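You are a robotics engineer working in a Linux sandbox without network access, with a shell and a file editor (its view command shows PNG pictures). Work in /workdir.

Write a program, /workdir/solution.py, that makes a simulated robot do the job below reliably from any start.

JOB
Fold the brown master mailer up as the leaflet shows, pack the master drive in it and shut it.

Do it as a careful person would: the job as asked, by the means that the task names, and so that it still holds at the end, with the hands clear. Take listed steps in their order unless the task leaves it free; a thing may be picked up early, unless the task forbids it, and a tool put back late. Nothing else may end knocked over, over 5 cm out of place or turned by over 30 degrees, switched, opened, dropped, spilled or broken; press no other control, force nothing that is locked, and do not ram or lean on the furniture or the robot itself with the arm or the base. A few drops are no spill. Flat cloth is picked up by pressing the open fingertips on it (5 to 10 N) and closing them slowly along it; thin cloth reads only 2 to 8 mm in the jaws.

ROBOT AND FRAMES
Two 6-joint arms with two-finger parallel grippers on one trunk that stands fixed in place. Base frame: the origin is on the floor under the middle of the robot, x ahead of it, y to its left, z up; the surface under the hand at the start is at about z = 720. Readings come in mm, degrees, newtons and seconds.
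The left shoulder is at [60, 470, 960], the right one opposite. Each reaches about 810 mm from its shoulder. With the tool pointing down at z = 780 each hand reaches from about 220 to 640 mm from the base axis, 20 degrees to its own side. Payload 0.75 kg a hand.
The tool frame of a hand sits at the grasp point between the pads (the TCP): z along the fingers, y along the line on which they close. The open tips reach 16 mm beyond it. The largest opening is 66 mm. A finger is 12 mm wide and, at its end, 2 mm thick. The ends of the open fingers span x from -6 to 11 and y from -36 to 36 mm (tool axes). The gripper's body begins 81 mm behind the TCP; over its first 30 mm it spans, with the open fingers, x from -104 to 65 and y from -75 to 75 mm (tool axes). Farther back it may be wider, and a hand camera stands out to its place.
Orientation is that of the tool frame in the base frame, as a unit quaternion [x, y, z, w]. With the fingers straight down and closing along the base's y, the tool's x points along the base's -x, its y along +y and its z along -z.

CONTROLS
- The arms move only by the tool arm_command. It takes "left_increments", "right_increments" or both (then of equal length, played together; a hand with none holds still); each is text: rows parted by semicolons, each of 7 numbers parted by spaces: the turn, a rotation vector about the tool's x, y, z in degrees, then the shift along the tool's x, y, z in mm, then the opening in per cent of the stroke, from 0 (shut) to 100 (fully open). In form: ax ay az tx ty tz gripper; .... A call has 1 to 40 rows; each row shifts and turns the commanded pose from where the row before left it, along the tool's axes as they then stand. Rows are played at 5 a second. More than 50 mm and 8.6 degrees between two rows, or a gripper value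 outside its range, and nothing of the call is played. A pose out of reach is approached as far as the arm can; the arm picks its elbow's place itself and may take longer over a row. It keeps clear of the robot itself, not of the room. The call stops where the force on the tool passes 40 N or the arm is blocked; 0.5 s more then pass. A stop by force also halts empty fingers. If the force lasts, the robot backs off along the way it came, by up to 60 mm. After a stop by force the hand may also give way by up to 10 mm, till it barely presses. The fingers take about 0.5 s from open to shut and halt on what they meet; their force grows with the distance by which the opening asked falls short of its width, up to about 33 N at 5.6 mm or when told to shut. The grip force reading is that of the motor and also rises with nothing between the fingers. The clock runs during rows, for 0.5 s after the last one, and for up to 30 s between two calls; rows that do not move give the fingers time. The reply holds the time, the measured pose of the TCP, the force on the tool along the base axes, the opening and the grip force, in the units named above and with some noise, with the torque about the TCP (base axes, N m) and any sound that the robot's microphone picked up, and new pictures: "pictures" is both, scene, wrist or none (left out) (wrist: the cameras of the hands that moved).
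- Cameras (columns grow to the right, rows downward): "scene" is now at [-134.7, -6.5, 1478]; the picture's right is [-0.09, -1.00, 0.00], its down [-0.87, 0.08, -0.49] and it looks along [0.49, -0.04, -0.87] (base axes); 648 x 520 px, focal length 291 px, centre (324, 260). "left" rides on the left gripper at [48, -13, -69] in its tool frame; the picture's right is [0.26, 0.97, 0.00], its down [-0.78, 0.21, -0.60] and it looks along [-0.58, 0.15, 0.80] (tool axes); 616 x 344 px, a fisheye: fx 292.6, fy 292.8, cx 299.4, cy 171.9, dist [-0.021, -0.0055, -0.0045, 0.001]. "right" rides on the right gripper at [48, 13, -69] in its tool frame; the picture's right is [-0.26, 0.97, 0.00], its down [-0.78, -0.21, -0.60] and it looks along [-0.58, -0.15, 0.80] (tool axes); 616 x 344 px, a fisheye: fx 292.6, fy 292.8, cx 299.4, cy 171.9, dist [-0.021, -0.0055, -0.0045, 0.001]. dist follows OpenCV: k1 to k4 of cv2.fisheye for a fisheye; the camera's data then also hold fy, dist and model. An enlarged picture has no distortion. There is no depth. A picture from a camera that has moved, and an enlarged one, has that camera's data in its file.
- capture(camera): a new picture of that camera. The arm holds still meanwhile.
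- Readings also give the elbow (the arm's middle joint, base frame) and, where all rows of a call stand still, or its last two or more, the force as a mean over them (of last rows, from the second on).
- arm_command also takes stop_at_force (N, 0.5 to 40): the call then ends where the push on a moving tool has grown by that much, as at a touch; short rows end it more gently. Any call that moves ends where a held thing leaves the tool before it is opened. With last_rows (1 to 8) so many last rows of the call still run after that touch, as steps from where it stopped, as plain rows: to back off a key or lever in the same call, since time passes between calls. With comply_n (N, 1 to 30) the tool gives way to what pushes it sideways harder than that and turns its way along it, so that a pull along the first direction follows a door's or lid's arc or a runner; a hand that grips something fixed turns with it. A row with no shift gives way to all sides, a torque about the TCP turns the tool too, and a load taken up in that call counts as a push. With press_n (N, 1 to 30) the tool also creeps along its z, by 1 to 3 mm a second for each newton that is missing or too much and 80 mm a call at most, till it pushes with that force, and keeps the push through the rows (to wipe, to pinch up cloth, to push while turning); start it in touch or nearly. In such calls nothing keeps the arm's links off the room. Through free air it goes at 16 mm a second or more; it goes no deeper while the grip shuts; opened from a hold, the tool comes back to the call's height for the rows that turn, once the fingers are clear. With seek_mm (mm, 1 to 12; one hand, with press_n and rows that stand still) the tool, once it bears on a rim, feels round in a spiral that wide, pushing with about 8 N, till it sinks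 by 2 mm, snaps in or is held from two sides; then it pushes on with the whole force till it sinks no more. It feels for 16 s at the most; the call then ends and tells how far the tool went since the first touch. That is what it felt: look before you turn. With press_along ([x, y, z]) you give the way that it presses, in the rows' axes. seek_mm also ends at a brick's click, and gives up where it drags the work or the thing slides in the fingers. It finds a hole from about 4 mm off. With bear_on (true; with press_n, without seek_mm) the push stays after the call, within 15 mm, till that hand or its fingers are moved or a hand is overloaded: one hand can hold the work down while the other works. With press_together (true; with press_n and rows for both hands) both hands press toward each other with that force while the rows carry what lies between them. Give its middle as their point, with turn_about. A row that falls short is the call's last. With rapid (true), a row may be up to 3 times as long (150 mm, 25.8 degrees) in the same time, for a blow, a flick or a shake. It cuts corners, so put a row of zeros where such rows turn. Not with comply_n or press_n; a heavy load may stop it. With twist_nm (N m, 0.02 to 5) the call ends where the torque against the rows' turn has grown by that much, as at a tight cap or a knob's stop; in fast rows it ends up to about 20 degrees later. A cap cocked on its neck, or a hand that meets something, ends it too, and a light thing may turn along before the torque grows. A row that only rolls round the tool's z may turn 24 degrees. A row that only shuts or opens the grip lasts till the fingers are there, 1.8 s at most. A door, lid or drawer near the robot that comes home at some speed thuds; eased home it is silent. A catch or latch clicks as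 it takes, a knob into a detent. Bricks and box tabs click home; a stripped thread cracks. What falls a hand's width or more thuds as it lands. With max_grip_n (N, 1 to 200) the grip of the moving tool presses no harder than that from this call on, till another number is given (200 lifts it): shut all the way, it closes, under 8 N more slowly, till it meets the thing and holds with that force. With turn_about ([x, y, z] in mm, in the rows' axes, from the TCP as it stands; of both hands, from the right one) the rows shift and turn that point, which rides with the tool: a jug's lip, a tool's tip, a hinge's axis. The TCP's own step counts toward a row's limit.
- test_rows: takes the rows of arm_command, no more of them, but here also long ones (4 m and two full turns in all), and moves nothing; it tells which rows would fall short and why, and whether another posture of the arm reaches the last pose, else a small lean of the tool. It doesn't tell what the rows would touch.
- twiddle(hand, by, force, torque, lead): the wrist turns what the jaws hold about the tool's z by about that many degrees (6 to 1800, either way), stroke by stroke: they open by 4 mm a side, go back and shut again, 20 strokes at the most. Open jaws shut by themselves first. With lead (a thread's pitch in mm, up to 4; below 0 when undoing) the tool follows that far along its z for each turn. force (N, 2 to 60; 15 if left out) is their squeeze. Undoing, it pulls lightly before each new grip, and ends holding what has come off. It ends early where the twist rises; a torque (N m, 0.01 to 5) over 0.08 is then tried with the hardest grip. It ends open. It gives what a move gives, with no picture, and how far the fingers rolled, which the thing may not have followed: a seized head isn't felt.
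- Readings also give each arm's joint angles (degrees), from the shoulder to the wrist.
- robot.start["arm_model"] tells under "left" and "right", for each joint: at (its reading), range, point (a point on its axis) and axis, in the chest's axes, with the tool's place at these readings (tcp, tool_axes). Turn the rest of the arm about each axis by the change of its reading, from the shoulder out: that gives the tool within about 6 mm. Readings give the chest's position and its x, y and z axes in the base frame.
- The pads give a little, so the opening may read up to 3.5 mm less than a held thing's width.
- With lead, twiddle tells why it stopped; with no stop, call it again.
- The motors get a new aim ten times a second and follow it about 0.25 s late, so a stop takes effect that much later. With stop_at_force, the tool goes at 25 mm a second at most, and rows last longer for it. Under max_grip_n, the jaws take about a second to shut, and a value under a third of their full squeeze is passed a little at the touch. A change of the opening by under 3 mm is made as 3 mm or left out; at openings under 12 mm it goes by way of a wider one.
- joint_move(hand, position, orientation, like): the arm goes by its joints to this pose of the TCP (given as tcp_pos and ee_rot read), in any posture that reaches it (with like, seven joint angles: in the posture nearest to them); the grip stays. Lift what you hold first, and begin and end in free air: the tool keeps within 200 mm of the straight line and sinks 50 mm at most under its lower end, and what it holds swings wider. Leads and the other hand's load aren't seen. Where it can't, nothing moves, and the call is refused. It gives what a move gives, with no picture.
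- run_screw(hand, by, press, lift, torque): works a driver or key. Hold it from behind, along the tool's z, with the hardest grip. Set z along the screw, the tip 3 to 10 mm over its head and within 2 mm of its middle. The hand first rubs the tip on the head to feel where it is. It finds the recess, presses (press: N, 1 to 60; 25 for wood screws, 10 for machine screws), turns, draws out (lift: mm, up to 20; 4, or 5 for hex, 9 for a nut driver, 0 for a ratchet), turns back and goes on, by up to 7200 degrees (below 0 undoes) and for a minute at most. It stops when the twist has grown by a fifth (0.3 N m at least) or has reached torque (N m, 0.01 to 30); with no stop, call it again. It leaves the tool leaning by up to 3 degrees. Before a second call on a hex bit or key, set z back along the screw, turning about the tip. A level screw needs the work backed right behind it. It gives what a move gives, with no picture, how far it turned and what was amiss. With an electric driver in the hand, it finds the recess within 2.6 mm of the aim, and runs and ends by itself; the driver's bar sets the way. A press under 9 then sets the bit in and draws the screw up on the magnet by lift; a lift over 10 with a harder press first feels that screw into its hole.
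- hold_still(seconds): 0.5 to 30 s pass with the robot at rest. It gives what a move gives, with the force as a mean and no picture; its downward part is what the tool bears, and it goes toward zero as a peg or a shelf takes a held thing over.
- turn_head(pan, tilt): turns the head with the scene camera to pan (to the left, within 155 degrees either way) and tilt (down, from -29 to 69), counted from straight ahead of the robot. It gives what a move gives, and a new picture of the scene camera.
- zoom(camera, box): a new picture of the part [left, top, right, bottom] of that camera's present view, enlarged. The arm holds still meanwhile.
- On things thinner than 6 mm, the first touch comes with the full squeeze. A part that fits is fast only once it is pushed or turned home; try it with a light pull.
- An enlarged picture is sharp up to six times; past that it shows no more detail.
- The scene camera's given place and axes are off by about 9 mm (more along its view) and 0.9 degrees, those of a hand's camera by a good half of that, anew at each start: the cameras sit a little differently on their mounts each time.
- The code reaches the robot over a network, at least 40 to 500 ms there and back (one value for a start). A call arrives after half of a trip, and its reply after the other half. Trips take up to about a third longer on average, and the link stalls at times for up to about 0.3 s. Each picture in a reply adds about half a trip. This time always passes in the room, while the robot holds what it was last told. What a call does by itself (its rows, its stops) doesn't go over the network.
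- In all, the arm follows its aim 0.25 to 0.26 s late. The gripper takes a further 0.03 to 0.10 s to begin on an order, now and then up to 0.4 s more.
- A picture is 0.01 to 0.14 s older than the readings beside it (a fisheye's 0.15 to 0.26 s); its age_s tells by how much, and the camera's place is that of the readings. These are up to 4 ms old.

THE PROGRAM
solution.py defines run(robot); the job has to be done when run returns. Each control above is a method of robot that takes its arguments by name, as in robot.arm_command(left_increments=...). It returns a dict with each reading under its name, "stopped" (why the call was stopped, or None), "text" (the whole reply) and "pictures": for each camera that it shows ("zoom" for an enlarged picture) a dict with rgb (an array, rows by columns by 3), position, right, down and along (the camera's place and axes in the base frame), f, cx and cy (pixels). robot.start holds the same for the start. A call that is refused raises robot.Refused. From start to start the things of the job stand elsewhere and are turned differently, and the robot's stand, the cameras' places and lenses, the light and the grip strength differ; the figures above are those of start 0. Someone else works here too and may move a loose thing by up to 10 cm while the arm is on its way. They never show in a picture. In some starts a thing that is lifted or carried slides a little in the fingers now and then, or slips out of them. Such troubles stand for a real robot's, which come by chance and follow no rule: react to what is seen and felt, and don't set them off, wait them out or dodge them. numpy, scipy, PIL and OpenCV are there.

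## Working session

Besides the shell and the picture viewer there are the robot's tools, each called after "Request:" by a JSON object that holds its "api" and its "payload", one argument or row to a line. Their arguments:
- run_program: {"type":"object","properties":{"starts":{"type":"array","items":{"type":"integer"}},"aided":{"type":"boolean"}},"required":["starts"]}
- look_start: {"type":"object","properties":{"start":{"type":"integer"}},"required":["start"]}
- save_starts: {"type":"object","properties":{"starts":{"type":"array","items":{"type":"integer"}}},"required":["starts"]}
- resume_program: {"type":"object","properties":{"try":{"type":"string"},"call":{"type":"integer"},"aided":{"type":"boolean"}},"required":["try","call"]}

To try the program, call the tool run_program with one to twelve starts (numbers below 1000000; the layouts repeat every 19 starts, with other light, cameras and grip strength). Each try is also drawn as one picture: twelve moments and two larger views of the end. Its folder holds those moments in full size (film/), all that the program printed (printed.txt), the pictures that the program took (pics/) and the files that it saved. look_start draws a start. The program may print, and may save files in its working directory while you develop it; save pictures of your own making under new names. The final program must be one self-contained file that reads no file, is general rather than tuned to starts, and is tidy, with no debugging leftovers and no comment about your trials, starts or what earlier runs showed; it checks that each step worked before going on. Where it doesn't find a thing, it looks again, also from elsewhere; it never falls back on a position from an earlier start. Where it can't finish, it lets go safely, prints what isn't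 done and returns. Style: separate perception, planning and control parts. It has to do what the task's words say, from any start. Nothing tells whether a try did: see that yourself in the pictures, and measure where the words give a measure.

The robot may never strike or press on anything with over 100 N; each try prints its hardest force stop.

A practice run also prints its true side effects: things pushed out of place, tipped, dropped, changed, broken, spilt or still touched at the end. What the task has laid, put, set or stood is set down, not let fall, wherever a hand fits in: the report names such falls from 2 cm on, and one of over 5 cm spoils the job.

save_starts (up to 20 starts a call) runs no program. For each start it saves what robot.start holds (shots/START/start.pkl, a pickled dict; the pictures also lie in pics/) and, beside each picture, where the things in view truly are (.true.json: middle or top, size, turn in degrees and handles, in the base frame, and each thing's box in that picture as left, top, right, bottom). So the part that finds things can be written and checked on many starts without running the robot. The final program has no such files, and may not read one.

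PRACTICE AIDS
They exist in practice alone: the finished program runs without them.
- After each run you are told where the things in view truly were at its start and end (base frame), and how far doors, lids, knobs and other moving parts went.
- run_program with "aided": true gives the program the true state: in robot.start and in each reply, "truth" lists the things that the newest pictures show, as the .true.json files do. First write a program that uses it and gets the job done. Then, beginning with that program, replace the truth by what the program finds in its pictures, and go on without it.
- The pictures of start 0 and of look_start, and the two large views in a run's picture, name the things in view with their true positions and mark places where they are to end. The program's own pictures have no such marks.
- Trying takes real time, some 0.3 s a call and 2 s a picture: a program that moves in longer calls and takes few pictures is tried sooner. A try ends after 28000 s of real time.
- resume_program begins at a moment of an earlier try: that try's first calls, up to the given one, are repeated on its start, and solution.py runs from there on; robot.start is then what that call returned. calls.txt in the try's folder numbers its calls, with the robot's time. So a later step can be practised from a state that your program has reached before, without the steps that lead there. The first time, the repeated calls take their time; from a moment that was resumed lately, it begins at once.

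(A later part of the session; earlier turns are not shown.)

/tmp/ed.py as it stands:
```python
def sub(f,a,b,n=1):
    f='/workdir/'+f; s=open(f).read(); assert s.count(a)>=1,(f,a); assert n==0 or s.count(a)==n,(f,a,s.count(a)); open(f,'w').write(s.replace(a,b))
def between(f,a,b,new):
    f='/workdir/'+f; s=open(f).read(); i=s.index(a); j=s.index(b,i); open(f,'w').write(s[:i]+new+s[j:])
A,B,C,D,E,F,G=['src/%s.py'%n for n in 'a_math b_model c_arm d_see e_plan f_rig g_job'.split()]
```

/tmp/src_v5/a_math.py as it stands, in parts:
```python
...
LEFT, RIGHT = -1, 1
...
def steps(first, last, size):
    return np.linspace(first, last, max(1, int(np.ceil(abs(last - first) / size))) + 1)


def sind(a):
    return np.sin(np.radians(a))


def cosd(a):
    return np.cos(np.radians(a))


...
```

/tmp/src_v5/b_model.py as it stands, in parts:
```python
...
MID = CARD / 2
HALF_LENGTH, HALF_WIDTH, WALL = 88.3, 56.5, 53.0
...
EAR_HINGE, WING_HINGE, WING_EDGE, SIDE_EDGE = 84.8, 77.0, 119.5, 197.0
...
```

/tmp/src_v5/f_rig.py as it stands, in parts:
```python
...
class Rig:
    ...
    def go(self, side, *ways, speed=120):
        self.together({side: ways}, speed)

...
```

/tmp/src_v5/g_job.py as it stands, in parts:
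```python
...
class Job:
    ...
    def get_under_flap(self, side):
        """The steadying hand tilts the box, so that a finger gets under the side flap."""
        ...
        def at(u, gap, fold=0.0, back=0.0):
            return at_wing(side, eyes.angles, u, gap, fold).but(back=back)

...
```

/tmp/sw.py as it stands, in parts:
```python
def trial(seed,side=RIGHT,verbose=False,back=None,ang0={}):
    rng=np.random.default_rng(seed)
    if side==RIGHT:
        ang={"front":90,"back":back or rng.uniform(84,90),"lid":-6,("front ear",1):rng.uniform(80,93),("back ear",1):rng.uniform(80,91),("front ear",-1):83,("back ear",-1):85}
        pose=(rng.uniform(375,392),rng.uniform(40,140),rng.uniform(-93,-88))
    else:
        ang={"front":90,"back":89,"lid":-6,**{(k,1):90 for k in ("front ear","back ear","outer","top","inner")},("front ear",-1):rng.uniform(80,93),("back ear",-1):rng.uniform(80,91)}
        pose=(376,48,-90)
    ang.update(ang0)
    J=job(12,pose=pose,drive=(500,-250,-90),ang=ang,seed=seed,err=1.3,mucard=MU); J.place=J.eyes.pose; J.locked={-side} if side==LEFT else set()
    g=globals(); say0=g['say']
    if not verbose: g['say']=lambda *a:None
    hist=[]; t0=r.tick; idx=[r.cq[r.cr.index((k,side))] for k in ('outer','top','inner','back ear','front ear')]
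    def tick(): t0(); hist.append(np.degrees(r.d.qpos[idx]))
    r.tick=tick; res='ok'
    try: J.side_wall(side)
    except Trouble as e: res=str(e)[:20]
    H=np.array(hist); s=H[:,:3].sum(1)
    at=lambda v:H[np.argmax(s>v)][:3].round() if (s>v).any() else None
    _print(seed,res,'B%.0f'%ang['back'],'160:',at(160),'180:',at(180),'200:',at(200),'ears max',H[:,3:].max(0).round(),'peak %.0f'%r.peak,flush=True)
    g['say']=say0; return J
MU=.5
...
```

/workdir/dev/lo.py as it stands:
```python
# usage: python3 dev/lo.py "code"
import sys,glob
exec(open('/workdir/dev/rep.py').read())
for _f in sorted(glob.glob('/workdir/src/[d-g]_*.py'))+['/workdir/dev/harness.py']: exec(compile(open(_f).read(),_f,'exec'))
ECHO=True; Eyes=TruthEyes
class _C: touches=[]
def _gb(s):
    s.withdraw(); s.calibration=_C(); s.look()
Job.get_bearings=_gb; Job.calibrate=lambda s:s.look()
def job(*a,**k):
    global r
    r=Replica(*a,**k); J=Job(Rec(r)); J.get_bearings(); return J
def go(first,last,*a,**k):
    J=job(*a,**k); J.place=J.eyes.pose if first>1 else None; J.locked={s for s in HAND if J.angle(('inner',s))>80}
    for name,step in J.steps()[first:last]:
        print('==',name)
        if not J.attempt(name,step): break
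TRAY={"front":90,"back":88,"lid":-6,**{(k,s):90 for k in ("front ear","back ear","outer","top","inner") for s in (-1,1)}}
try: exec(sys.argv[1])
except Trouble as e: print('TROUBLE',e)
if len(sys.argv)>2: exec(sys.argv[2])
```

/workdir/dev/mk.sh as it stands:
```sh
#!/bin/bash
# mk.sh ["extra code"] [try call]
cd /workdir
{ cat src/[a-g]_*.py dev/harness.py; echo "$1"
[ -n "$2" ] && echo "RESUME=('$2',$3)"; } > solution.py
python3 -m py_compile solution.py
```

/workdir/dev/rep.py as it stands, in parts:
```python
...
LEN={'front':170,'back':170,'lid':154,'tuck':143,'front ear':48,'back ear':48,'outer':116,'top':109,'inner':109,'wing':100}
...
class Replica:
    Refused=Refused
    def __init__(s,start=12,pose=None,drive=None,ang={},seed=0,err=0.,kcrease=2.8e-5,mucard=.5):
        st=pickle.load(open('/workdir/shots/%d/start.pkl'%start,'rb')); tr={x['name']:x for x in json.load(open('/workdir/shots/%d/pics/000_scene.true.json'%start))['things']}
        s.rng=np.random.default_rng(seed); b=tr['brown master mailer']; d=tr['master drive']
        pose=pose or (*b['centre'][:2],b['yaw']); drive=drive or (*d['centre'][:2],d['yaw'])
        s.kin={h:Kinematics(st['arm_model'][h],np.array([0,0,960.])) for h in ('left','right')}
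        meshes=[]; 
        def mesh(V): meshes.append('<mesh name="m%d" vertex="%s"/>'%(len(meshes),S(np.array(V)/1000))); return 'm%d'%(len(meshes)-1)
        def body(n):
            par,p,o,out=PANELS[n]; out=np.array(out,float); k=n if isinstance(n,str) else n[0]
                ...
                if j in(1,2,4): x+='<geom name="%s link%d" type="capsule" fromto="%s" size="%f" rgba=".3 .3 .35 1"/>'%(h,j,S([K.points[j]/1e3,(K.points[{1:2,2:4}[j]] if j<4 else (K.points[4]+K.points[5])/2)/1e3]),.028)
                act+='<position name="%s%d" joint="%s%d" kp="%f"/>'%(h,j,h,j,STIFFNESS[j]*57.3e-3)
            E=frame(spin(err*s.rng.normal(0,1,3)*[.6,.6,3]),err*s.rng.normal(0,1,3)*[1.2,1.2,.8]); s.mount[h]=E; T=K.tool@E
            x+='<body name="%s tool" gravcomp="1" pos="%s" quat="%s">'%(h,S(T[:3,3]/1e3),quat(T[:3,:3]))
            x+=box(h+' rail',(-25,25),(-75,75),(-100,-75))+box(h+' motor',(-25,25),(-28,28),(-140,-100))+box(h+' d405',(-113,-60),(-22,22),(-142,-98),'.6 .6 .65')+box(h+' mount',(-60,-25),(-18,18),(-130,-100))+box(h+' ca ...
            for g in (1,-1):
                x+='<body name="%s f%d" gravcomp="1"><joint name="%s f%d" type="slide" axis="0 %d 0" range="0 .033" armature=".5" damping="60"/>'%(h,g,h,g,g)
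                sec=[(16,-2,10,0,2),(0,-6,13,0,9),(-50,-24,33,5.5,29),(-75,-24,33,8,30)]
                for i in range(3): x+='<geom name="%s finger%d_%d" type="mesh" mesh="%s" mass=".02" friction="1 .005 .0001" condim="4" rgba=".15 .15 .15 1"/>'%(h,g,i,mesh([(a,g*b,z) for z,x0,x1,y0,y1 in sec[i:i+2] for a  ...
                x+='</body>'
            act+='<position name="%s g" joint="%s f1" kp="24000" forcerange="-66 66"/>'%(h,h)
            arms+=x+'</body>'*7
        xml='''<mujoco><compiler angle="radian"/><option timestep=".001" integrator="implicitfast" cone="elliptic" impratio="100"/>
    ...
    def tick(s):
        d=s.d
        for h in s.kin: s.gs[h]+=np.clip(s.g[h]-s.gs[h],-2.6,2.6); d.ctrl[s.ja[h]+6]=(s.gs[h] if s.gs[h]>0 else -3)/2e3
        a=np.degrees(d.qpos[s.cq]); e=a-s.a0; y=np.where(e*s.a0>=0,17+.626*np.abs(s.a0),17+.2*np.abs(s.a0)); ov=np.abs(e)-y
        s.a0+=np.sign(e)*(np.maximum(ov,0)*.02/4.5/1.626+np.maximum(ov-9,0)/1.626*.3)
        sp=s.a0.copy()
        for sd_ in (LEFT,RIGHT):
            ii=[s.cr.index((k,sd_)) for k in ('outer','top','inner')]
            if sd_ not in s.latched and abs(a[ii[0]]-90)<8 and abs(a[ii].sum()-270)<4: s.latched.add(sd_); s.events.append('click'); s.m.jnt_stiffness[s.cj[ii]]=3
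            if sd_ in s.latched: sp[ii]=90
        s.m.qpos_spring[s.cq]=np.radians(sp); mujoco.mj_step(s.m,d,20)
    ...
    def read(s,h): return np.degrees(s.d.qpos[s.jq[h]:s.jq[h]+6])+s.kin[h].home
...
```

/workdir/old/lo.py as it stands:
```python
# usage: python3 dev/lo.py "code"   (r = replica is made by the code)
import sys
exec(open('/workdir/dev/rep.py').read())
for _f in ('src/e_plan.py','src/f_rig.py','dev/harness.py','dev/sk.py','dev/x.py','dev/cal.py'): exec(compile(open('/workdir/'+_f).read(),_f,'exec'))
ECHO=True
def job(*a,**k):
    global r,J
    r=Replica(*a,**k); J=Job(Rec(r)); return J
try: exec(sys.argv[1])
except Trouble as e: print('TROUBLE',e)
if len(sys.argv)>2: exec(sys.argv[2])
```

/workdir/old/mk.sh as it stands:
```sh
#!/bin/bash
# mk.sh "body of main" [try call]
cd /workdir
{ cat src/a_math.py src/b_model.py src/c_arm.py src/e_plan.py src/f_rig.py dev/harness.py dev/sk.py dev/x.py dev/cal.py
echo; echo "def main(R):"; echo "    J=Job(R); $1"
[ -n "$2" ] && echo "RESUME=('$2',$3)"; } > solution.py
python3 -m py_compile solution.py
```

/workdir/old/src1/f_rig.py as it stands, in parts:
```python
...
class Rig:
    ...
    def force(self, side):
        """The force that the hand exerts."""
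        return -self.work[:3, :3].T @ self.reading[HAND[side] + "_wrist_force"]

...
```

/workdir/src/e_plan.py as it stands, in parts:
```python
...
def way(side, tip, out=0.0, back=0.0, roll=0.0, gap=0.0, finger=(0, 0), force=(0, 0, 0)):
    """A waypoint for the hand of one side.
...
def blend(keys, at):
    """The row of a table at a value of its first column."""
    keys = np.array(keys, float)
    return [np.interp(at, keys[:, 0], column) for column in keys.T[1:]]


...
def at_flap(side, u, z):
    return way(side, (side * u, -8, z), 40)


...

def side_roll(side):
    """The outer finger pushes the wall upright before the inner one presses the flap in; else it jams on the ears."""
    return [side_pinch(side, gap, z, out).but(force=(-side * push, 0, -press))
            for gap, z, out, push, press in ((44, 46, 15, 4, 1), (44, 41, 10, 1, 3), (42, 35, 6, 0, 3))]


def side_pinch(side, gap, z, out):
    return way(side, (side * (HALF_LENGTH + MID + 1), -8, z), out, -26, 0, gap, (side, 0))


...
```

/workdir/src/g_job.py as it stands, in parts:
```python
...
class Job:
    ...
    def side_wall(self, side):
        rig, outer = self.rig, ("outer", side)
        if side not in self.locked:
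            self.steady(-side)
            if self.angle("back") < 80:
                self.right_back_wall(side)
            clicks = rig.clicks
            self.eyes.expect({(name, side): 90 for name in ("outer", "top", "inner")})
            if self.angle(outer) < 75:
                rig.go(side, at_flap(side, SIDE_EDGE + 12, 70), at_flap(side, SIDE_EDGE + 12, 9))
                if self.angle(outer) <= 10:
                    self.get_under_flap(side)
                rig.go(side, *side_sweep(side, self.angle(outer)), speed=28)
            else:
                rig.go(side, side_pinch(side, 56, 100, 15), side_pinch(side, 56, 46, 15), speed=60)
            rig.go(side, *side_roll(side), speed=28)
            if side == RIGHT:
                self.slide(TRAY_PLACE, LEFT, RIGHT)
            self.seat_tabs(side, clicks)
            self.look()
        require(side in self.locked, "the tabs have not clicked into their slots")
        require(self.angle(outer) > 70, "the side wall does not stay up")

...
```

View /workdir/runs/045_start101/film.png

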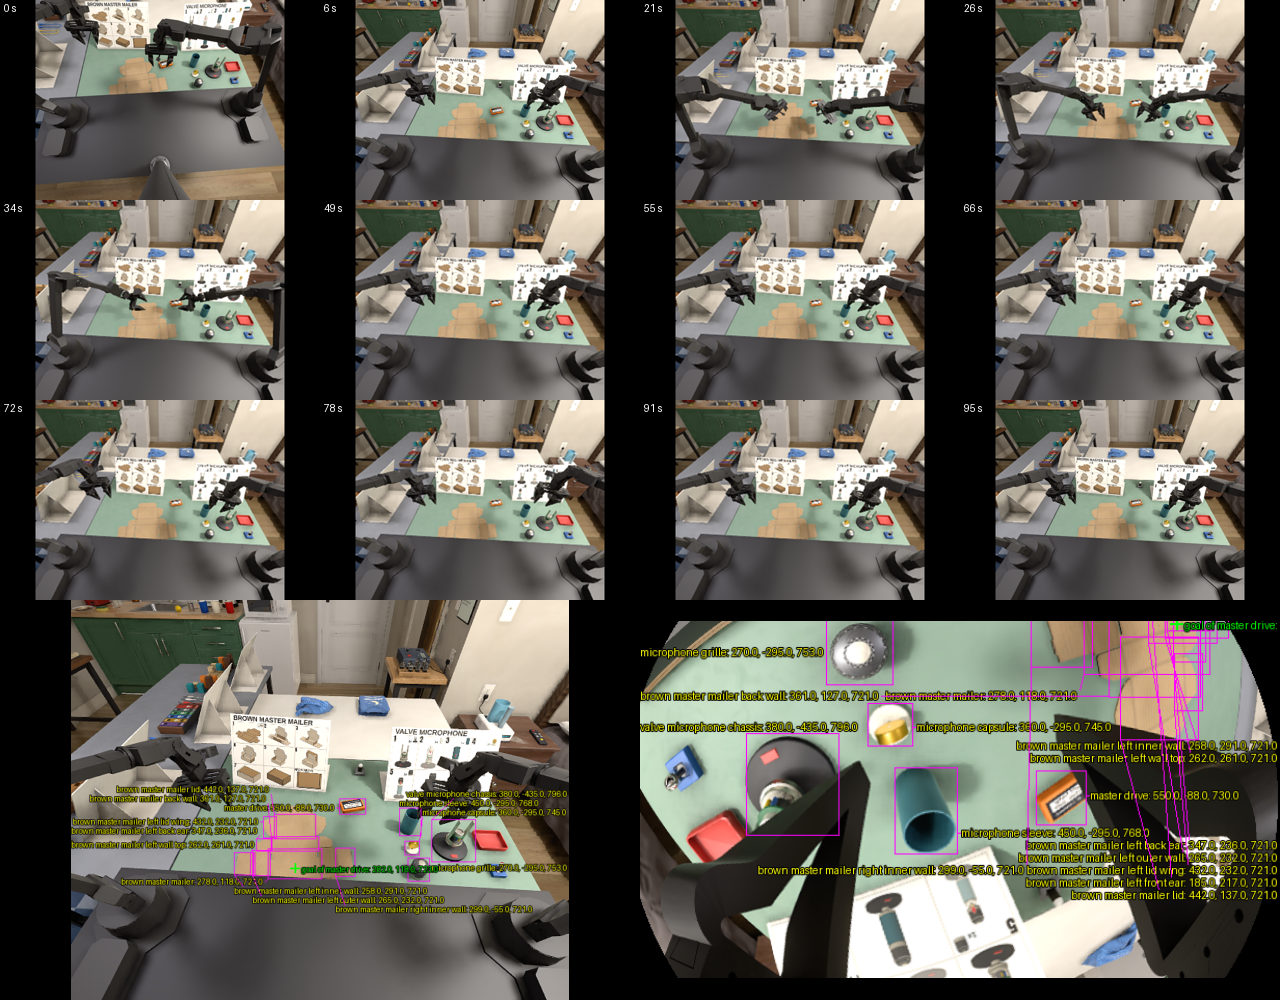

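```bash
cd /workdir; python3 - <<'E'
exec(open('/tmp/ed.py').read())
sub('dev/rep.py',"kcrease=2.8e-5,mucard=.5):","kcrease=2.8e-5,mucard=.5,flat=None,mufinger=1.):\n        s.flat=flat")
sub('dev/rep.py','''friction="1 .005 .0001" condim="4" rgba=".15 .15 .15 1"/>'%(h,g,i,mesh([(a,g*b,z) for z,x0,x1,y0,y1 in sec[i:i+2] for a in (x0,x1) for b in (y0,y1)]))''','''friction="%f .005 .0001" condim="4" rgba=".15 .15 .15 1"/>'%(h,g,i,mesh([(a,g*b,z) for z,x0,x1,y0,y1 in sec[i:i+2] for a in (x0,x1) for b in (y0,y1)]),mufinger)''')
sub('dev/rep.py',"        s.a0+=np.sign(e)*(np.maximum(ov,0)*.02/4.5/1.626+np.maximum(ov-9,0)/1.626*.3)\n","""        da=np.sign(e)*(np.maximum(ov,0)*.02/4.5/1.626+np.maximum(ov-9,0)/1.626*.3)
        if s.flat is not None:
            for i,n in enumerate(s.cr):
                if n[0] in('outer','top','inner') and n[1] not in s.latched:
                    yy=10+.68*abs(s.a0[i]); da[i]=np.sign(e[i])*max(abs(e[i])-yy,0)/1.68*.3
                    s.m.jnt_stiffness[s.cj[i]]=.08*LEN[n[0]]/109*(1+s.flat*abs(s.a0[i]))/yy*57.3; s.m.dof_frictionloss[s.m.jnt_dofadr[s.cj[i]]]=.004
        s.a0+=da
""")
s=open('/tmp/sw.py').read().replace("mucard=MU)","mucard=MU,flat=FLAT,mufinger=MUF)").replace("MU=.5","MU=.5; FLAT=.003; MUF=1.")
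s=s.replace("'160:',at(160)","'110:',at(110),'150:',at(150)")
open('/tmp/sw.py','w').write(s)
E
nproc; for c in "FLAT=.003;MUF=1." "FLAT=.003;MUF=.7" "FLAT=.008;MUF=1." "FLAT=0.;MUF=1."; do (python3 dev/lo.py "exec(open('/tmp/sw.py').read()); $c
for s in range(4): trial(s)" > "/tmp/o_$c.txt" 2>&1 &) ; done; sleep 100; tail -n 5 /tmp/o_FLAT*
```

```text
2
==> /tmp/o_FLAT=.003;MUF=.7.txt <==
0 ok B88 110: [59. 39. 12.] 150: [90. 48. 13.] 180: [91. 78. 12.] 200: [90. 96. 14.] ears max [90. 90.] peak 16
1 ok B87 110: [57. 41. 11.] 150: [90. 48. 12.] 180: [91. 78. 12.] 200: [91. 96. 14.] ears max [90. 92.] peak 19
2 ok B86 110: [69. 31.  9.] 150: [90. 48. 12.] 180: [91. 72. 17.] 200: [91. 82. 28.] ears max [90. 90.] peak 25
3 ok B85 110: [64. 36. 11.] 150: [91. 47. 12.] 180: [89. 79. 13.] 200: [91. 89. 21.] ears max [91. 90.] peak 13

==> /tmp/o_FLAT=.003;MUF=1..txt <==
0 ok B88 110: [57. 41. 12.] 150: [84. 54. 12.] 180: [91. 78. 11.] 200: [89. 96. 15.] ears max [90. 90.] peak 21
1 ok B87 110: [55. 43. 12.] 150: [89. 50. 11.] 180: [91. 77. 12.] 200: [91. 96. 14.] ears max [90. 92.] peak 20
2 ok B86 110: [60. 39. 11.] 150: [89. 49. 12.] 180: [91. 72. 17.] 200: [91. 80. 29.] ears max [90. 90.] peak 17
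3 ok B85 110: [58. 41. 12.] 150: [90. 49. 11.] 180: [89. 78. 12.] 200: [91. 89. 21.] ears max [91. 90.] peak 13

==> /tmp/o_FLAT=.008;MUF=1..txt <==
0 ok B88 110: [56. 39. 14.] 150: [84. 51. 16.] 180: [91. 67. 23.] 200: [90. 80. 30.] ears max [90. 90.] peak 26
1 ok B87 110: [55. 40. 15.] 150: [89. 47. 15.] 180: [90. 67. 24.] 200: [91. 79. 31.] ears max [90. 92.] peak 19
2 ok B86 110: [59. 38. 13.] 150: [90. 46. 15.] 180: [90. 62. 27.] 200: [91. 70. 40.] ears max [90. 90.] peak 24
3 ok B85 110: [57. 39. 14.] 150: [88. 48. 14.] 180: [89. 68. 23.] 200: [91. 80. 29.] ears max [90. 90.] peak 14

==> /tmp/o_FLAT=0.;MUF=1..txt <==
0 ok B88 110: [58. 41. 11.] 150: [85. 54. 11.] 180: [91. 80. 10.] 200: [90. 97. 13.] ears max [90. 90.] peak 34
1 ok B87 110: [56. 43. 11.] 150: [89. 50. 10.] 180: [91. 79. 10.] 200: [91. 97. 13.] ears max [90. 92.] peak 28
2 ok B86 110: [60. 40. 10.] 150: [90. 49. 11.] 180: [91. 75. 14.] 200: [91. 89. 22.] ears max [91. 90.] peak 27
3 ok B85 110: [58. 41. 11.] 150: [90. 50. 10.] 180: [89. 80. 11.] 200: [91. 89. 20.] ears max [91. 90.] peak 17
```

```bash
cd /workdir; cat > /tmp/par.sh <<'E'
#!/bin/bash
# par.sh "code A" "code B"
cd /workdir; i=0
for c in "$@"; do i=$((i+1)); python3 dev/lo.py "exec(open('/tmp/sw.py').read())
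$c" > /tmp/o_$i.txt 2>&1 & done; wait; i=0
for c in "$@"; do i=$((i+1)); echo "-- ${c%%$'\n'*}"; cat /tmp/o_$i.txt; done
E
chmod +x /tmp/par.sh; /tmp/par.sh "MUF=1.3
for s in range(4): trial(s)" "MUF=1.6
for s in range(4): trial(s)"
```

```text
-- MUF=1.3
0 ok B88 110: [57. 41. 12.] 150: [84. 55. 12.] 180: [91. 79. 11.] 200: [89. 96. 15.] ears max [90. 90.] peak 25
1 ok B87 110: [56. 43. 12.] 150: [89. 50. 11.] 180: [91. 78. 12.] 200: [91. 97. 15.] ears max [91. 92.] peak 23
2 ok B86 110: [61. 39. 11.] 150: [89. 49. 12.] 180: [89. 70. 21.] 200: [91. 77. 32.] ears max [90. 90.] peak 27
3 ok B85 110: [58. 40. 12.] 150: [90. 50. 11.] 180: [89. 79. 12.] 200: [91. 89. 21.] ears max [91. 90.] peak 20
-- MUF=1.6
0 ok B88 110: [58. 40. 12.] 150: [84. 54. 12.] 180: [91. 79. 11.] 200: [90. 96. 15.] ears max [90. 90.] peak 33
1 ok B87 110: [55. 43. 12.] 150: [88. 51. 11.] 180: [91. 78. 12.] 200: [89. 96. 16.] ears max [90. 92.] peak 26
2 ok B86 110: [63. 37. 10.] 150: [89. 49. 11.] 180: [89. 70. 20.] 200: [91. 76. 34.] ears max [90. 90.] peak 26
3 ok B85 110: [59. 40. 12.] 150: [90. 49. 11.] 180: [90. 79. 12.] 200: [91. 89. 21.] ears max [91. 90.] peak 24
```

```bash
cd /workdir; grep -n "^15[01] " runs/045_start110/out.txt | cut -c1-100; dev/mk.sh '
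LAST=7; Job.TRIES=1; FINE=True
_sw=side_sweep
def side_sweep(side,start):
    path=J.rig.spread(side,_sw(side,start),28)
    for i in range(0,len(path),3):
        J.rig.go(side,*path[i:i+3],speed=28)
        r=J.rig.robot.capture(camera="right") if i%6==3 else J.rig.reading
        A=J.rig.robot.A; say("    ",*["%s %.1f"%(ab(n),A[n]) for n in (("outer",1),("top",1),("inner",1),("back ear",1),("front ear",1),"back","front","lid",("wing",1))])
    raise SystemExit
' 045_start110 150
```

```text
143:150 329 get_under_flap (394 144 -91) B=88 lo=1 ro=13 rt=8 ri=7 |l -31 -54 32 e -2 2 -2 F 3 1 -6 
144:151 338 side_wall (395 145 -90) ro=60 rt=85 ri=10 |r 70 -12 75 e 1 -1 -2 F 6 -3 -0 o48 
```

Request:
{"api": "resume_program", "payload": {
  "try": "045_start110",
  "call": 150,
  "aided": true
}}

```text
start 110: the program ran to its end; ended at 367 s after 24 calls; force stops 0; side effects: master box front is still touched; master box right inner is still touched; picture: runs/046_start110/film.png
truly, at the start (base frame, mm): brown master mailer middle [290.0, 245.0, 721.0], turned -53.0 degrees; master drive middle [440.0, 25.0, 730.0], turned 52.0 degrees; brown master mailer inside top [293.0, 247.0, 723.0], turned -53.0 degrees; brown master mailer right front ear middle [290.0, 108.0, 721.0], turned to -0.0 degrees (shut 90.0, open 0.0); brown master mailer right inner wall middle [394.0, 105.0, 721.0], turned to 0.0 degrees (shut 90.0, open 0.0); brown master mailer right wall top middle [377.0, 128.0, 721.0], turned to 0.0 degrees (shut 90.0, open 0.0); brown master mailer right outer wall middle [359.0, 152.0, 721.0], turned to -0.0 degrees (shut 90.0, open 0.0); brown master mailer front wall middle [224.0, 195.0, 721.0], turned to 0.0 degrees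 (shut 90.0, open 0.0); brown master mailer left lid wing middle [366.0, 421.0, 721.0], turned to 0.0 degrees (shut 90.0, open 0.0); brown master mailer left back ear middle [290.0, 381.0, 721.0], turned to 0.0 degrees (shut 90.0, open 0.0); brown master mailer lid middle [422.0, 343.0, 721.0], turned to -0.0 degrees (shut 90.0, open 0.0); brown master mailer right back ear middle [421.0, 206.0, 721.0], turned to 0.0 degrees (shut 90.0, open 0.0); brown master mailer tuck flap middle [484.0, 389.0, 721.0], turned to -0.0 degrees (shut 90.0, open 0.0); brown master mailer back wall middle [357.0, 294.0, 721.0], turned to -0.0 degrees (shut 90.0, open 0.0); brown master mailer left outer wall middle [222.0, 337.0, 721.0], turned to -0.0 degrees (shut 90.0, open 0.0); brown master mailer left wall top middle [204.0, 361.0, 721.0], turned to 0.0 degrees (shut 90.0, open 0.0)
truly, at the end (base frame, mm): brown master mailer middle [396.0, 145.0, 721.0], turned -90.0 degrees; master drive middle [497.0, -119.0, 730.0], turned 91.0 degrees; brown master mailer inside top [400.0, 145.0, 723.0], turned -90.0 degrees; brown master mailer right inner wall middle [397.0, 26.0, 760.0], turned to 10.2 degrees (shut 90.0, open 0.0); brown master mailer right front ear middle [364.0, 60.0, 747.0], turned to 90.3 degrees (shut 90.0, open 0.0); brown master mailer front wall middle [339.0, 145.0, 748.0], turned to 89.4 degrees (shut 90.0, open 0.0); brown master mailer left front ear middle [364.0, 234.0, 747.0], turned to 80.3 degrees (shut 90.0, open 0.0); brown master mailer right back ear middle [429.0, 59.0, 748.0], turned to 86.2 degrees (shut 90.0, open 0.0); brown master mailer right outer wall middle [397.0, 31.0, 728.0], turned to 14.0 degrees (shut 90.0, open 0.0); brown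 master mailer right wall top middle [397.0, 7.0, 737.0], turned to 106.2 degrees (shut 90.0, open 0.0); brown master mailer right lid wing middle [464.0, 49.0, 830.0], turned to 1.0 degrees (shut 90.0, open 0.0); brown master mailer left outer wall middle [396.0, 260.0, 722.0], turned to 0.9 degrees (shut 90.0, open 0.0); brown master mailer left back ear middle [429.0, 232.0, 748.0], turned to 84.7 degrees (shut 90.0, open 0.0); brown master mailer left wall top middle [396.0, 290.0, 722.0], turned to 1.3 degrees (shut 90.0, open 0.0); brown master mailer back wall middle [454.0, 145.0, 748.0], turned to 87.7 degrees (shut 90.0, open 0.0); brown master mailer lid middle [464.0, 145.0, 829.0], turned to -7.1 degrees (shut 90.0, open 0.0)
truly, parts that move: brown master mailer right front ear turns from 90 (shut) to 0 (open) degrees: -0 at the start, -14.5 to 172 on the way, 90.3 at the end; brown master mailer right inner wall turns from 90 (shut) to 0 (open) degrees: 0 at the start, -6.8 to 14.9 on the way, 10.2 at the end; brown master mailer right wall top turns from 90 (shut) to 0 (open) degrees: 0 at the start, -9.1 to 106.2 on the way, 106.2 at the end; brown master mailer right outer wall turns from 90 (shut) to 0 (open) degrees: -0 at the start, -0.1 to 47 on the way, 14 at the end; brown master mailer front wall turns from 90 (shut) to 0 (open) degrees: 0 at the start, -0.1 to 143.3 on the way, 89.4 at the end; brown master mailer left lid wing turns from 90 (shut) to 0 (open) degrees: 0 at the start, -34.1 to 66.6 on the way, -0.3 at the end; brown master mailer left back ear turns from 90 (shut) to 0 (open) degrees: 0 at the start, -44.7 to 163.2 on the way, 84.7 at the end; brown master mailer lid turns from 90 (shut) to 0 (open) degrees: -0 at the start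, -7.9 to 23 on the way, -7.1 at the end
```

```bash
cd /workdir; sed -n '143,$p' runs/046_start110/out.txt | cut -c1-170 | grep -v "capt"; ls runs/046_start110/pics | tail
```

```text
150 329 get_under_flap (394 144 -91) B=88 lo=1 ro=13 rt=8 ri=7 |l -31.1 -54.1 32.0 e -1.5 1.7 -2.0 F 2.9 1.4 -6.2 o2 |r 192.7 -8.5 11.7 e 4.3 1.3 -4.3 F -1.1 0.8 2.8 o0 
151 347 side_sweep (395 144 -91) ro=9 rt=5 ri=5 |r 200.5 -11.1 20.5 e 0.5 1.2 -1.2 F 1.7 -3.0 4.3 o0 
     ro 9.0 rt 5.4 ri 4.9 rbe 86.2 rfe 90.4 B 87.7 F 89.8 lid -7.0 rw 1.0
152 349 side_sweep (395 145 -90) ro=10 rt=8 ri=7 |r 199.3 -11.6 30.9 e 4.8 3.7 -2.6 F -2.7 -0.4 2.9 o0 
     ro 10.5 rt 7.6 ri 6.7 rbe 86.2 rfe 90.4 B 87.7 F 89.4 lid -7.0 rw 1.0
154 350 side_sweep (396 145 -90) ro=13 rt=13 ri=12 |r 192.9 -11.4 43.2 e 5.3 5.0 -1.3 F -3.6 0.2 2.6 o0 
     ro 12.6 rt 12.6 ri 11.6 rbe 86.2 rfe 90.4 B 87.7 F 89.3 lid -7.0 rw 1.0
155 351 side_sweep rt=24 ri=14 |r 182.8 -11.7 55.3 e 4.0 5.4 0.7 F -2.2 -1.3 1.9 o0 
     ro 13.4 rt 24.1 ri 14.4 rbe 86.2 rfe 90.4 B 87.7 F 89.3 lid -7.0 rw 1.0
157 353 side_sweep ro=17 rt=34 |r 170.1 -12.1 66.2 e 1.9 4.5 2.4 F -5.4 2.9 -2.0 o0 
     ro 17.4 rt 34.0 ri 14.2 rbe 86.2 rfe 90.4 B 87.7 F 89.3 lid -7.0 rw 1.0
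158 354 side_sweep ro=20 rt=44 |r 156.7 -12.6 73.7 e 0.5 3.1 2.2 F -5.9 2.6 -1.0 o0 
     ro 20.5 rt 43.7 ri 14.9 rbe 86.2 rfe 90.4 B 87.7 F 89.4 lid -7.0 rw 1.0
160 355 side_sweep ro=24 rt=52 |r 144.2 -12.7 78.1 e 0.5 2.5 0.5 F -5.6 3.0 -0.8 o0 
     ro 24.3 rt 51.6 ri 14.9 rbe 86.2 rfe 90.4 B 87.7 F 89.4 lid -7.0 rw 1.0
161 356 side_sweep ro=30 rt=58 |r 129.7 -13.0 82.2 e -0.5 1.5 -0.4 F -5.3 2.6 -0.3 o0 
     ro 30.2 rt 58.3 ri 14.9 rbe 86.2 rfe 90.4 B 87.7 F 89.4 lid -7.0 rw 1.0
163 358 side_sweep ro=36 rt=61 |r 118.5 -13.2 85.4 e 0.8 0.7 -0.6 F -6.4 2.7 -0.4 o0 
     ro 36.3 rt 61.1 ri 14.4 rbe 86.2 rfe 90.3 B 87.7 F 89.4 lid -7.1 rw 1.0
164 359 side_sweep ro=42 rt=66 |r 106.2 -13.4 85.9 e 0.1 -0.0 -1.2 F -5.5 3.3 -1.1 o0 
     ro 41.9 rt 66.0 ri 14.0 rbe 86.2 rfe 90.3 B 87.7 F 89.4 lid -7.1 rw 1.0
166 360 side_sweep ro=47 rt=71 |r 95.0 -13.5 84.2 e 0.3 -0.6 -2.4 F -5.8 1.9 -1.9 o0 
     ro 47.0 rt 71.1 ri 14.0 rbe 86.2 rfe 90.3 B 87.7 F 89.4 lid -7.1 rw 1.0
167 362 side_sweep ro=40 rt=79 ri=12 |r 84.3 -13.1 81.9 e 1.0 -0.8 -2.3 F 5.8 -3.7 0.3 o16 
     ro 39.6 rt 78.6 ri 11.7 rbe 86.2 rfe 90.3 B 87.7 F 89.4 lid -7.1 rw 1.0
169 363 side_sweep ro=27 rt=86 |r 73.3 -13.4 75.9 e 0.7 -1.6 -3.6 F 5.1 -3.0 0.2 o40 
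     ro 26.8 rt 85.6 ri 11.2 rbe 86.2 rfe 90.3 B 87.7 F 89.4 lid -7.1 rw 1.0
170 364 side_sweep ro=22 rt=80 ri=9 |r 65.2 -14.0 69.4 e 2.2 -2.7 -4.1 F 5.0 -2.6 -0.3 o64 
     ro 22.5 rt 79.7 ri 9.1 rbe 86.2 rfe 90.3 B 87.7 F 89.4 lid -7.1 rw 1.0
172 366 side_sweep ro=13 rt=100 |r 62.9 -12.6 61.2 e 3.3 -1.4 -4.0 F 4.9 -2.0 0.1 o64 
     ro 13.3 rt 99.9 ri 10.5 rbe 86.2 rfe 90.3 B 87.7 F 89.4 lid -7.1 rw 1.0
173 366 side_sweep rt=106 |r 62.6 -11.4 58.2 e 3.6 -0.2 -4.2 F 4.0 -1.8 0.5 o64 
     ro 14.0 rt 106.2 ri 10.2 rbe 86.2 rfe 90.3 B 87.7 F 89.4 lid -7.1 rw 1.0
199_right.json
199_right.png
202_right.json
202_right.png
205_right.json
205_right.png
208_right.json
208_right.png
212_right.json
212_right.png
```

```bash
cd /workdir; python3 - <<'E'
exec(open('/tmp/ed.py').read())
between(E,"def side_sweep(","def side_roll(",'''def round_crease(side, keys, finger):
    """A fingertip's path round the foot of a side wall, from rows of angle, radius, out, back, gap and force."""
    return [way(side, (side * (HALF_LENGTH + radius * cosd(angle)), -8, MID + radius * sind(angle)), out, back, 0, gap,
                (side * finger, 0), force * np.array([-side * sind(angle), 0, cosd(angle)]))
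            for angle in steps(keys[0][0], keys[-1][0], 6) for radius, out, back, gap, force in [blend(keys, angle)]]


def side_sweep(side):
    """One finger takes the flat flap up and over the ears, and the other comes to stand outside it.

    The card sticks to the finger, so the flap would buckle if the finger came nearer before the wall is upright.
    """
    return round_crease(side, [(10, 90, 40, 0, 0, 1), (62, 88, 40, 0, 0, 1.5), (88, 88, 24, -4, 0, 2),
                               (102, 87, 8, -18, 0, 3), (112, 83, 6, -26, 50, 3), (124, 73, 15, -26, 64, 2)], -1)


def side_lift(side, start):
    """For a flap that is curled: the fingers push its wall upright, and one of them then opens over the top."""
    rise = round_crease(side, [(max(10, start - 15), 68, 40, 0, 0, 0), (max(14, start - 10), 44, 40, 0, 0, 0),
                               (70, 44, 48, 0, 0, 2), (87, 46, 52, 0, 0, 3)], 1)
    return rise + [way(side, (side * (HALF_LENGTH + 2), -8, z), out, back, 0, gap, (side, 0), (-3 * side, 0, 0))
                   for z, out, back, gap in ((48, 52, 0, 20), (46, 48, 0, 50), (45, 26, -4, 54), (46, 12, -20, 50))]


''')
between(G,"            if self.angle(outer) < 75:\n","            rig.go(side, *side_roll(side), speed=28)",'''            if self.angle(outer) > 75:
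                rig.go(side, side_pinch(side, 56, 100, 15), side_pinch(side, 56, 46, 15), speed=60)
            elif is_flat:
                rig.go(side, at_flap(side, SIDE_EDGE + 12, 70), at_flap(side, SIDE_EDGE + 12, 9))
                self.get_under_flap(side)
                rig.go(side, *side_sweep(side), speed=28)
            else:
                rig.go(side, at_flap(side, 185, 90), at_flap(side, 180, 12))
                rig.go(side, *side_lift(side, self.angle(outer)), speed=28)
''')
sub(G,"            clicks = rig.clicks\n","            clicks, is_flat = rig.clicks, self.angle(outer) + self.angle((\"top\", side)) < 35\n")
E
/tmp/par.sh "MUF=1.3
for s in range(3): trial(s)
trial(3,LEFT)" "MUF=.7
for s in range(3): trial(s)
trial(3,LEFT)"; /tmp/par.sh "MUF=1.
for a in ((13,81,1),(40,26,0),(40,5,54),(18,18,20)): trial(1,ang0=dict(zip([(k,1) for k in ('outer','top','inner')],a)))" "MUF=1.
for a in ((28,16,70),(40,55,10),(40,35,35),(40,55,55)): trial(2,LEFT,ang0=dict(zip([(k,-1) for k in ('outer','top','inner')],a)))"
```

```text
-- MUF=1.3
0 ok B88 110: [91. 11.  9.] 150: [90. 48. 13.] 180: [91. 76. 13.] 200: [90. 95. 16.] ears max [90. 90.] peak 22
1 ok B87 110: [91. 11.  9.] 150: [91. 47. 12.] 180: [91. 76. 13.] 200: [91. 95. 15.] ears max [91. 92.] peak 25
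2 ok B86 110: [91. 11.  9.] 150: [91. 47. 12.] 180: [91. 73. 17.] 200: [91. 81. 29.] ears max [91. 90.] peak 26
3 ok B89 110: [91. 11.  9.] 150: [91. 48. 12.] 180: [91. 77. 13.] 200: [90. 95. 14.] ears max [90. 90.] peak 14
-- MUF=.7
0 ok B88 110: [91. 11.  9.] 150: [90. 46. 13.] 180: [91. 75. 14.] 200: [91. 94. 16.] ears max [90. 90.] peak 36
1 ok B87 110: [91. 11.  9.] 150: [90. 47. 13.] 180: [91. 75. 14.] 200: [91. 95. 15.] ears max [90. 92.] peak 28
2 ok B86 110: [91. 11.  9.] 150: [91. 47. 13.] 180: [91. 74. 16.] 200: [91. 86. 24.] ears max [90. 90.] peak 15
3 ok B89 110: [91. 11.  9.] 150: [91. 47. 13.] 180: [91. 76. 14.] 200: [90. 95. 15.] ears max [90. 90.] peak 11
-- MUF=1.
1 the tabs have not cl B87 110: [20. 89.  1.] 150: [65. 84.  1.] 180: [91. 90.  1.] 200: None ears max [102. 134.] peak 40
1 a move was stopped ( B87 110: [83. 27.  0.] 150: None 180: None 200: None ears max [92. 92.] peak 43
1 a move was stopped ( B87 110: [51.  5. 54.] 150: [91.  5. 54.] 180: [91. 35. 55.] 200: None ears max [92. 92.] peak 42
1 a move was stopped ( B87 110: [73. 18. 20.] 150: [91. 39. 20.] 180: None 200: None ears max [92. 92.] peak 45
-- MUF=1.
2 a move was stopped ( B89 110: [28. 16. 70.] 150: [63. 17. 70.] 180: [91. 19. 70.] 200: [91. 40. 70.] ears max [90. 90.] peak 42
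2 a move was stopped ( B89 110: [45. 55. 10.] 150: [85. 55. 10.] 180: None 200: None ears max [90. 90.] peak 42
2 a move was stopped ( B89 110: [40. 35. 35.] 150: [80. 35. 35.] 180: None 200: None ears max [90. 90.] peak 47
2 a move was stopped ( B89 110: [40. 55. 55.] 150: [40. 55. 55.] 180: [70. 55. 55.] 200: [91. 55. 55.] ears max [90. 90.] peak 43
```

```bash
cd /workdir; python3 - <<'E'
exec(open('/tmp/ed.py').read())
between(E,"    rise = round_crease(","def side_roll(",'''    rise = round_crease(side, [(max(10, start - 15), 68, 40, 0, 0, 0), (max(14, start - 10), 42, 40, 0, 0, 0),
                               (65, 42, 48, 0, 0, 1), (82, 42, 52, 0, 0, 2)], 1)
    return rise + [way(side, (side * (HALF_LENGTH + u), -8, z), out, back, 0, gap, (side, 0))
                   for u, z, out, back, gap in ((20, 46, 52, 0, 22), (3, 47, 52, 0, 28), (2, 46, 48, 0, 50),
                                                (2, 45, 26, -4, 54), (2, 46, 12, -20, 50))]


''')
E
cat > /tmp/curl.sh <<'E'
/tmp/par.sh "MUF=1.
for a in ((13,81,1),(40,26,0),(40,5,54),(18,18,20)): trial(1,ang0=dict(zip([(k,1) for k in ('outer','top','inner')],a)))" "MUF=1.
for a in ((28,16,70),(40,55,10),(40,35,35),(40,55,55)): trial(2,LEFT,ang0=dict(zip([(k,-1) for k in ('outer','top','inner')],a)))"
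E
bash /tmp/curl.sh
```

```text
-- MUF=1.
1 a move was stopped ( B87 110: [21. 89.  1.] 150: [66. 84.  1.] 180: [86. 99. -5.] 200: None ears max [102. 106.] peak 44
1 ok B87 110: [83. 27.  0.] 150: [91. 51.  8.] 180: [91. 79. 11.] 200: [90. 96. 13.] ears max [90. 92.] peak 18
1 ok B87 110: [51.  5. 54.] 150: [89.  7. 55.] 180: [91. 13. 76.] 200: [91. 19. 92.] ears max [90. 92.] peak 27
1 ok B87 110: [73. 18. 19.] 150: [90. 30. 30.] 180: [90. 47. 43.] 200: [90. 65. 45.] ears max [90. 92.] peak 18
-- MUF=1.
2 ok B89 110: [28. 16. 70.] 150: [63. 17. 70.] 180: [80. 21. 80.] 200: [86. 25. 91.] ears max [90. 90.] peak 7
2 ok B89 110: [45. 55. 10.] 150: [85. 55. 10.] 180: [84. 78. 18.] 200: [89. 90. 22.] ears max [90. 90.] peak 10
2 ok B89 110: [40. 35. 35.] 150: [80. 35. 35.] 180: [83. 49. 48.] 200: [88. 58. 54.] ears max [90. 90.] peak 9
2 ok B89 110: [40. 55. 55.] 150: [40. 55. 55.] 180: [70. 55. 55.] 200: [83. 59. 59.] ears max [90. 90.] peak 16
```

```bash
cd /workdir; grep "see.* ro " runs/04[35]_start{110,87,88}/out.txt 2>/dev/null| cut -c1-150; sed -n '/^class Eyes/,$p' src/d_see.py
```

```text
runs/045_start110/out.txt:   see 161 sh 0.88 d(6.8 0.6 -1.4) ro 24/-0 rt 53/81 ri 37/1
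runs/045_start110/out.txt:   see 186 sh 0.91 d(6.1 0.8 -1.3) ro 17/13 rt 69/81 ri 25/1
runs/043_start87/out.txt:   see 150 sh 0.91 d(-7.7 0.3 0.2) ro 38/89 rt 26/5 ri 40/54
runs/043_start87/out.txt:   see 175 sh 0.93 d(0.5 0.4 0.1) ro 28/16 rt 33/16 ri 54/70
runs/043_start87/out.txt:   see 200 sh 0.75 d(-0.3 0.4 0.1) ro 21/21 rt 33/8 ri 61/60
runs/045_start87/out.txt:   see 153 sh 0.77 d(-7.6 0.2 0.2) ro 46/90 rt 26/26 ri 30/-0
runs/045_start87/out.txt:   see 175 sh 0.96 d(-1.3 0.0 0.1) ro 89/90 rt 75/81 ri 84/99
runs/043_start88/out.txt:   see 136 sh 0.96 d(-9.0 5.7 0.4) ro 39/90 rt 27/7 ri 36/56
runs/043_start88/out.txt:   see 161 sh 0.96 d(-0.8 5.7 0.4) ro 26/14 rt 37/18 ri 55/72
runs/043_start88/out.txt:   see 186 sh 0.95 d(-1.9 5.6 0.4) ro 17/17 rt 24/9 ri 45/60
runs/045_start88/out.txt:   see 137 sh 0.98 d(-2.4 5.1 0.3) ro 89/90 rt 81/81 ri 90/98
class Eyes:
    """Keeps the mailer's pose and crease angles up to date, finds the drive and knows where other things stand."""

    GAZES = [(4, 47, 0), (-16, 52, -200), (24, 43, 200)]  # pan, tilt, and how far left of the bench to search

    def __init__(self, robot, screens):
        self.robot, self.screens = robot, screens
        self.levelling = self.mount = np.eye(4)
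        self.gaze = self.whole = self.view = self.palette = self.pose = self.surroundings = None
        self.clutter = []
        self.angles = {name: 0.0 for name in PANELS if name != "base"}
        self.expected = {}

    # ---- Pictures

    def looking_round(self, find, problem):
        """What find() gives from the usual gaze or, failing that, from another."""
        for gaze in self.GAZES:
            if gaze != self.gaze:
                self.whole = self.robot.turn_head(pan=gaze[0], tilt=gaze[1])["pictures"]["scene"]
                self.gaze = gaze
            found = find()
            if found is not None:
                return found
        raise Trouble(problem)

    @property
    def camera(self):
        return View(self.whole, self.mount)

    @property
    def focus(self):
        return shift(0, self.gaze[2], 0) @ BENCH

    def move_camera(self, move):
        """Take the levelled camera to be off by this move in the base frame."""
        given = self.camera.given
        self.mount = np.linalg.inv(given) @ move @ given @ self.levelling

    def picture(self, points, border):
        """An enlarged picture that holds these points, with a border round them."""
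        camera, points = self.camera, np.atleast_2d(points)
        size, pixels = np.array(camera.light.shape[::-1]), camera.project(points)
        wanted = np.ptp(pixels, axis=0) + 2 * border * camera.scale(points[0])
        half = min((wanted / size).max(), 1) * size / 2
        middle = np.clip((pixels.min(axis=0) + pixels.max(axis=0)) / 2, half, size - half)
        reply = self.robot.zoom(camera="scene", box=np.r_[middle - half, middle + half].round().astype(int).tolist())
        return View(reply["pictures"]["zoom"], self.mount, [PLATFORM, *self.clutter, *self.screens()])

    def overview(self):
        return self.picture(self.focus[:3, 3], 380)

    # ---- The first look

    def survey(self):
        """Find the flat blank. As it lies on the table, it also shows the camera's height and tilt."""
        self.levelling = self.mount = np.eye(4)
        self.clutter = []
        lying = self.looking_round(self.find_blank, "the flat mailer is not in sight")
        eye = self.camera.pose[:3, 3]
        level = frame(spin(np.degrees(cross(lying[:3, 2], UP))))
        level[:3, 3] = eye - apply(level, eye)
        level = shift(0, 0, TABLE_Z - apply(level @ lying, (0, 70, 0))[2]) @ level
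        self.move_camera(level)
        self.levelling = self.mount
        self.pose = on_table(*(level @ lying)[:2, 3], yaw_of(lying))

    def find_blank(self):
        view = self.overview()
        self.palette = Palette(view)
        flat, guess = mailer_solids(np.eye(4), {}), shift(-50, 80, 0) @ self.focus
        pose = search(view, self.palette.card(view), flat, guess, 260, range(-90, 91, 5))
        middle = apply(pose, (0, 70, 0))
        view = self.picture(middle, 210)
        evidence = self.palette.card(view)
        pose = search(view, evidence, flat, pose, 20, range(-4, 5, 2))

        def moved(x):
            return shift(*(middle + x[:3])) @ frame(spin(x[3:])) @ shift(*-middle) @ pose

        x, share = fit_outline(view, evidence, lambda x: mailer_solids(moved(x), {}),
                               [10, 10, 12, 0.7, 0.7, 2], (10, 6, 4, 3))
        return moved(x) if share > 0.5 else None

    def note_surroundings(self):
        """Note where other things stand, and screen off those of the card's colour, such as the leaflet's drawings."""
        own = [apply(self.find_drive(), DRIVE), *mailer_solids(self.pose, self.angles)]
        view = self.overview()
        rest = (cv2.dilate(painted(view.light.shape, map(view.project, own)), square(15)) == 0) & (view.open > 0)
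        brown, other = (cv2.morphologyEx(np.uint8(mask & rest), cv2.MORPH_OPEN, square(5))
                        for mask in (self.palette.card(view) > 0, self.palette.not_mat(view)))
        self.surroundings = view, cv2.dilate(other, square(15))
        self.clutter = [view.rays(cv2.convexHull(contour)[:, 0])
                        for contour in cv2.findContours(brown, cv2.RETR_EXTERNAL, cv2.CHAIN_APPROX_SIMPLE)[0]]

    def crowding(self, points):
        """How many of these points may lie in some other thing, which would hide them and the table under them."""
        view, things = self.surroundings
        feet = points * (1, 1, 0) + TABLE_Z * UP
        return int((sample(things, view.project(points)) & sample(things, view.project(feet))).sum())

    # ---- The mailer

    def expect(self, angles):
        """Name the creases that are about to be worked, and the angles that they should then rest at."""
        self.expected.update(angles)

    def look(self):
        self.pose, self.angles, self.view = self.looking_round(self.find_mailer, "the mailer is not clearly seen")
        self.expected = {}

    def find_mailer(self):
        fits = [self.track(self.pose)]
        if fits[0][0] < 0.7:
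            view = self.overview()
            solids = mailer_solids(np.eye(4), {**self.angles, **self.expected})
            fits.append(self.track(search(view, self.palette.card(view), solids, self.pose, 160, range(-60, 61, 5))))
        share, *found = max(fits, key=lambda fit: fit[0])
        return found if share > 0.5 else None

    def track(self, pose):
        """Fit the mailer near a pose. Gives the share of its outline that fits, its pose and angles, and the view."""

        def done_by(part):
            return {name: old + (self.expected.get(name, old) - old) * part for name, old in self.angles.items()}

        view = self.picture(np.vstack(mailer_solids(pose, done_by(0)) + mailer_solids(pose, done_by(1))), 45)
        evidence = self.palette.card(view)
        pose = search(view, evidence, mailer_solids(np.eye(4), done_by(1)), pose, 32, range(-9, 10, 3))
        guess = done_by(max(steps(0, 1.2, 0.1), key=lambda part: coverage(
            view, evidence, mailer_solids(pose, done_by(part))) - 150 * abs(part - 1)))
        loose = {("outer", LEFT): 1.5, ("outer", RIGHT): 1.5, "back": 5, "lid": 5} if guess["back"] > 10 else {}
        loose.update({name: 6 for name in self.expected})

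        def bent(x):
            return {**guess, **{name: guess[name] + by for name, by in zip(loose, x[3:])}}

        x, share = fit_outline(view, evidence, lambda x: mailer_solids(nudged(pose, x), bent(x)),
                               [6, 6, 3, *loose.values()], (10, 6, 3))
        return share, nudged(pose, x), bent(x), view

    def measure_by_edge(self, name):
        """The angle of a panel that stands before the rest of the card, from the flutes that show in its cut edge."""
        self.angles[name] = max(steps(-21, 120, 3), key=lambda angle: self.view.roughness(
            apply(self.pose @ panel_pose(name, {**self.angles, name: angle}), CUT_EDGES[name])).mean())

    def top_is_even(self):
        """Whether the lid lies level up to the front wall: no edge or crease crosses it, beside its print."""
        strips = [block(steps(u - 4, u + 4, 2), steps(-42, 42, 1), [WALL + CARD]) for u in (-64, 64)]
        return min(self.view.roughness(apply(self.pose, strip)).reshape(5, -1).mean(axis=0).max()
                   for strip in strips) < 0.25

    # ---- The drive

    def drive_near(self, guess, height=0.0):
        """The drive's pose if it lies near a guess, at that height above the table."""
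        view = self.picture(guess[:3, 3], 130)
        raised = [corners for corners in mailer_solids(self.pose, self.angles) if corners[:, 2].max() > TABLE_Z + 20]
        evidence, solid = self.palette.drive(view), DRIVE + height * UP
        hidden = painted(evidence.shape, map(view.project, raised)) & (evidence < 0)
        evidence, view.open = evidence * (1 - hidden), view.open * (1 - hidden)
        pose = search(view, evidence, [solid], guess, 40, range(-30, 31, 6), 2)
        x, share = fit_outline(view, evidence, lambda x: [apply(nudged(pose, x), solid)], [4, 4, 5], (6, 3), 3)
        return nudged(pose, x) if share > 0.4 else None

    def find_drive(self):
        def find():
            view = self.overview()
            return self.drive_near(search(view, self.palette.drive(view), [DRIVE], self.focus, 400, range(0, 180, 10)))

        return self.looking_round(find, "the drive is not in sight")

    def drive_is_inside(self):
        drive = self.drive_near(self.pose, CARD)
        return drive is not None and (np.abs(apply(inverse(self.pose) @ drive, DRIVE)[:, :2]) < (83, 58)).all()
```

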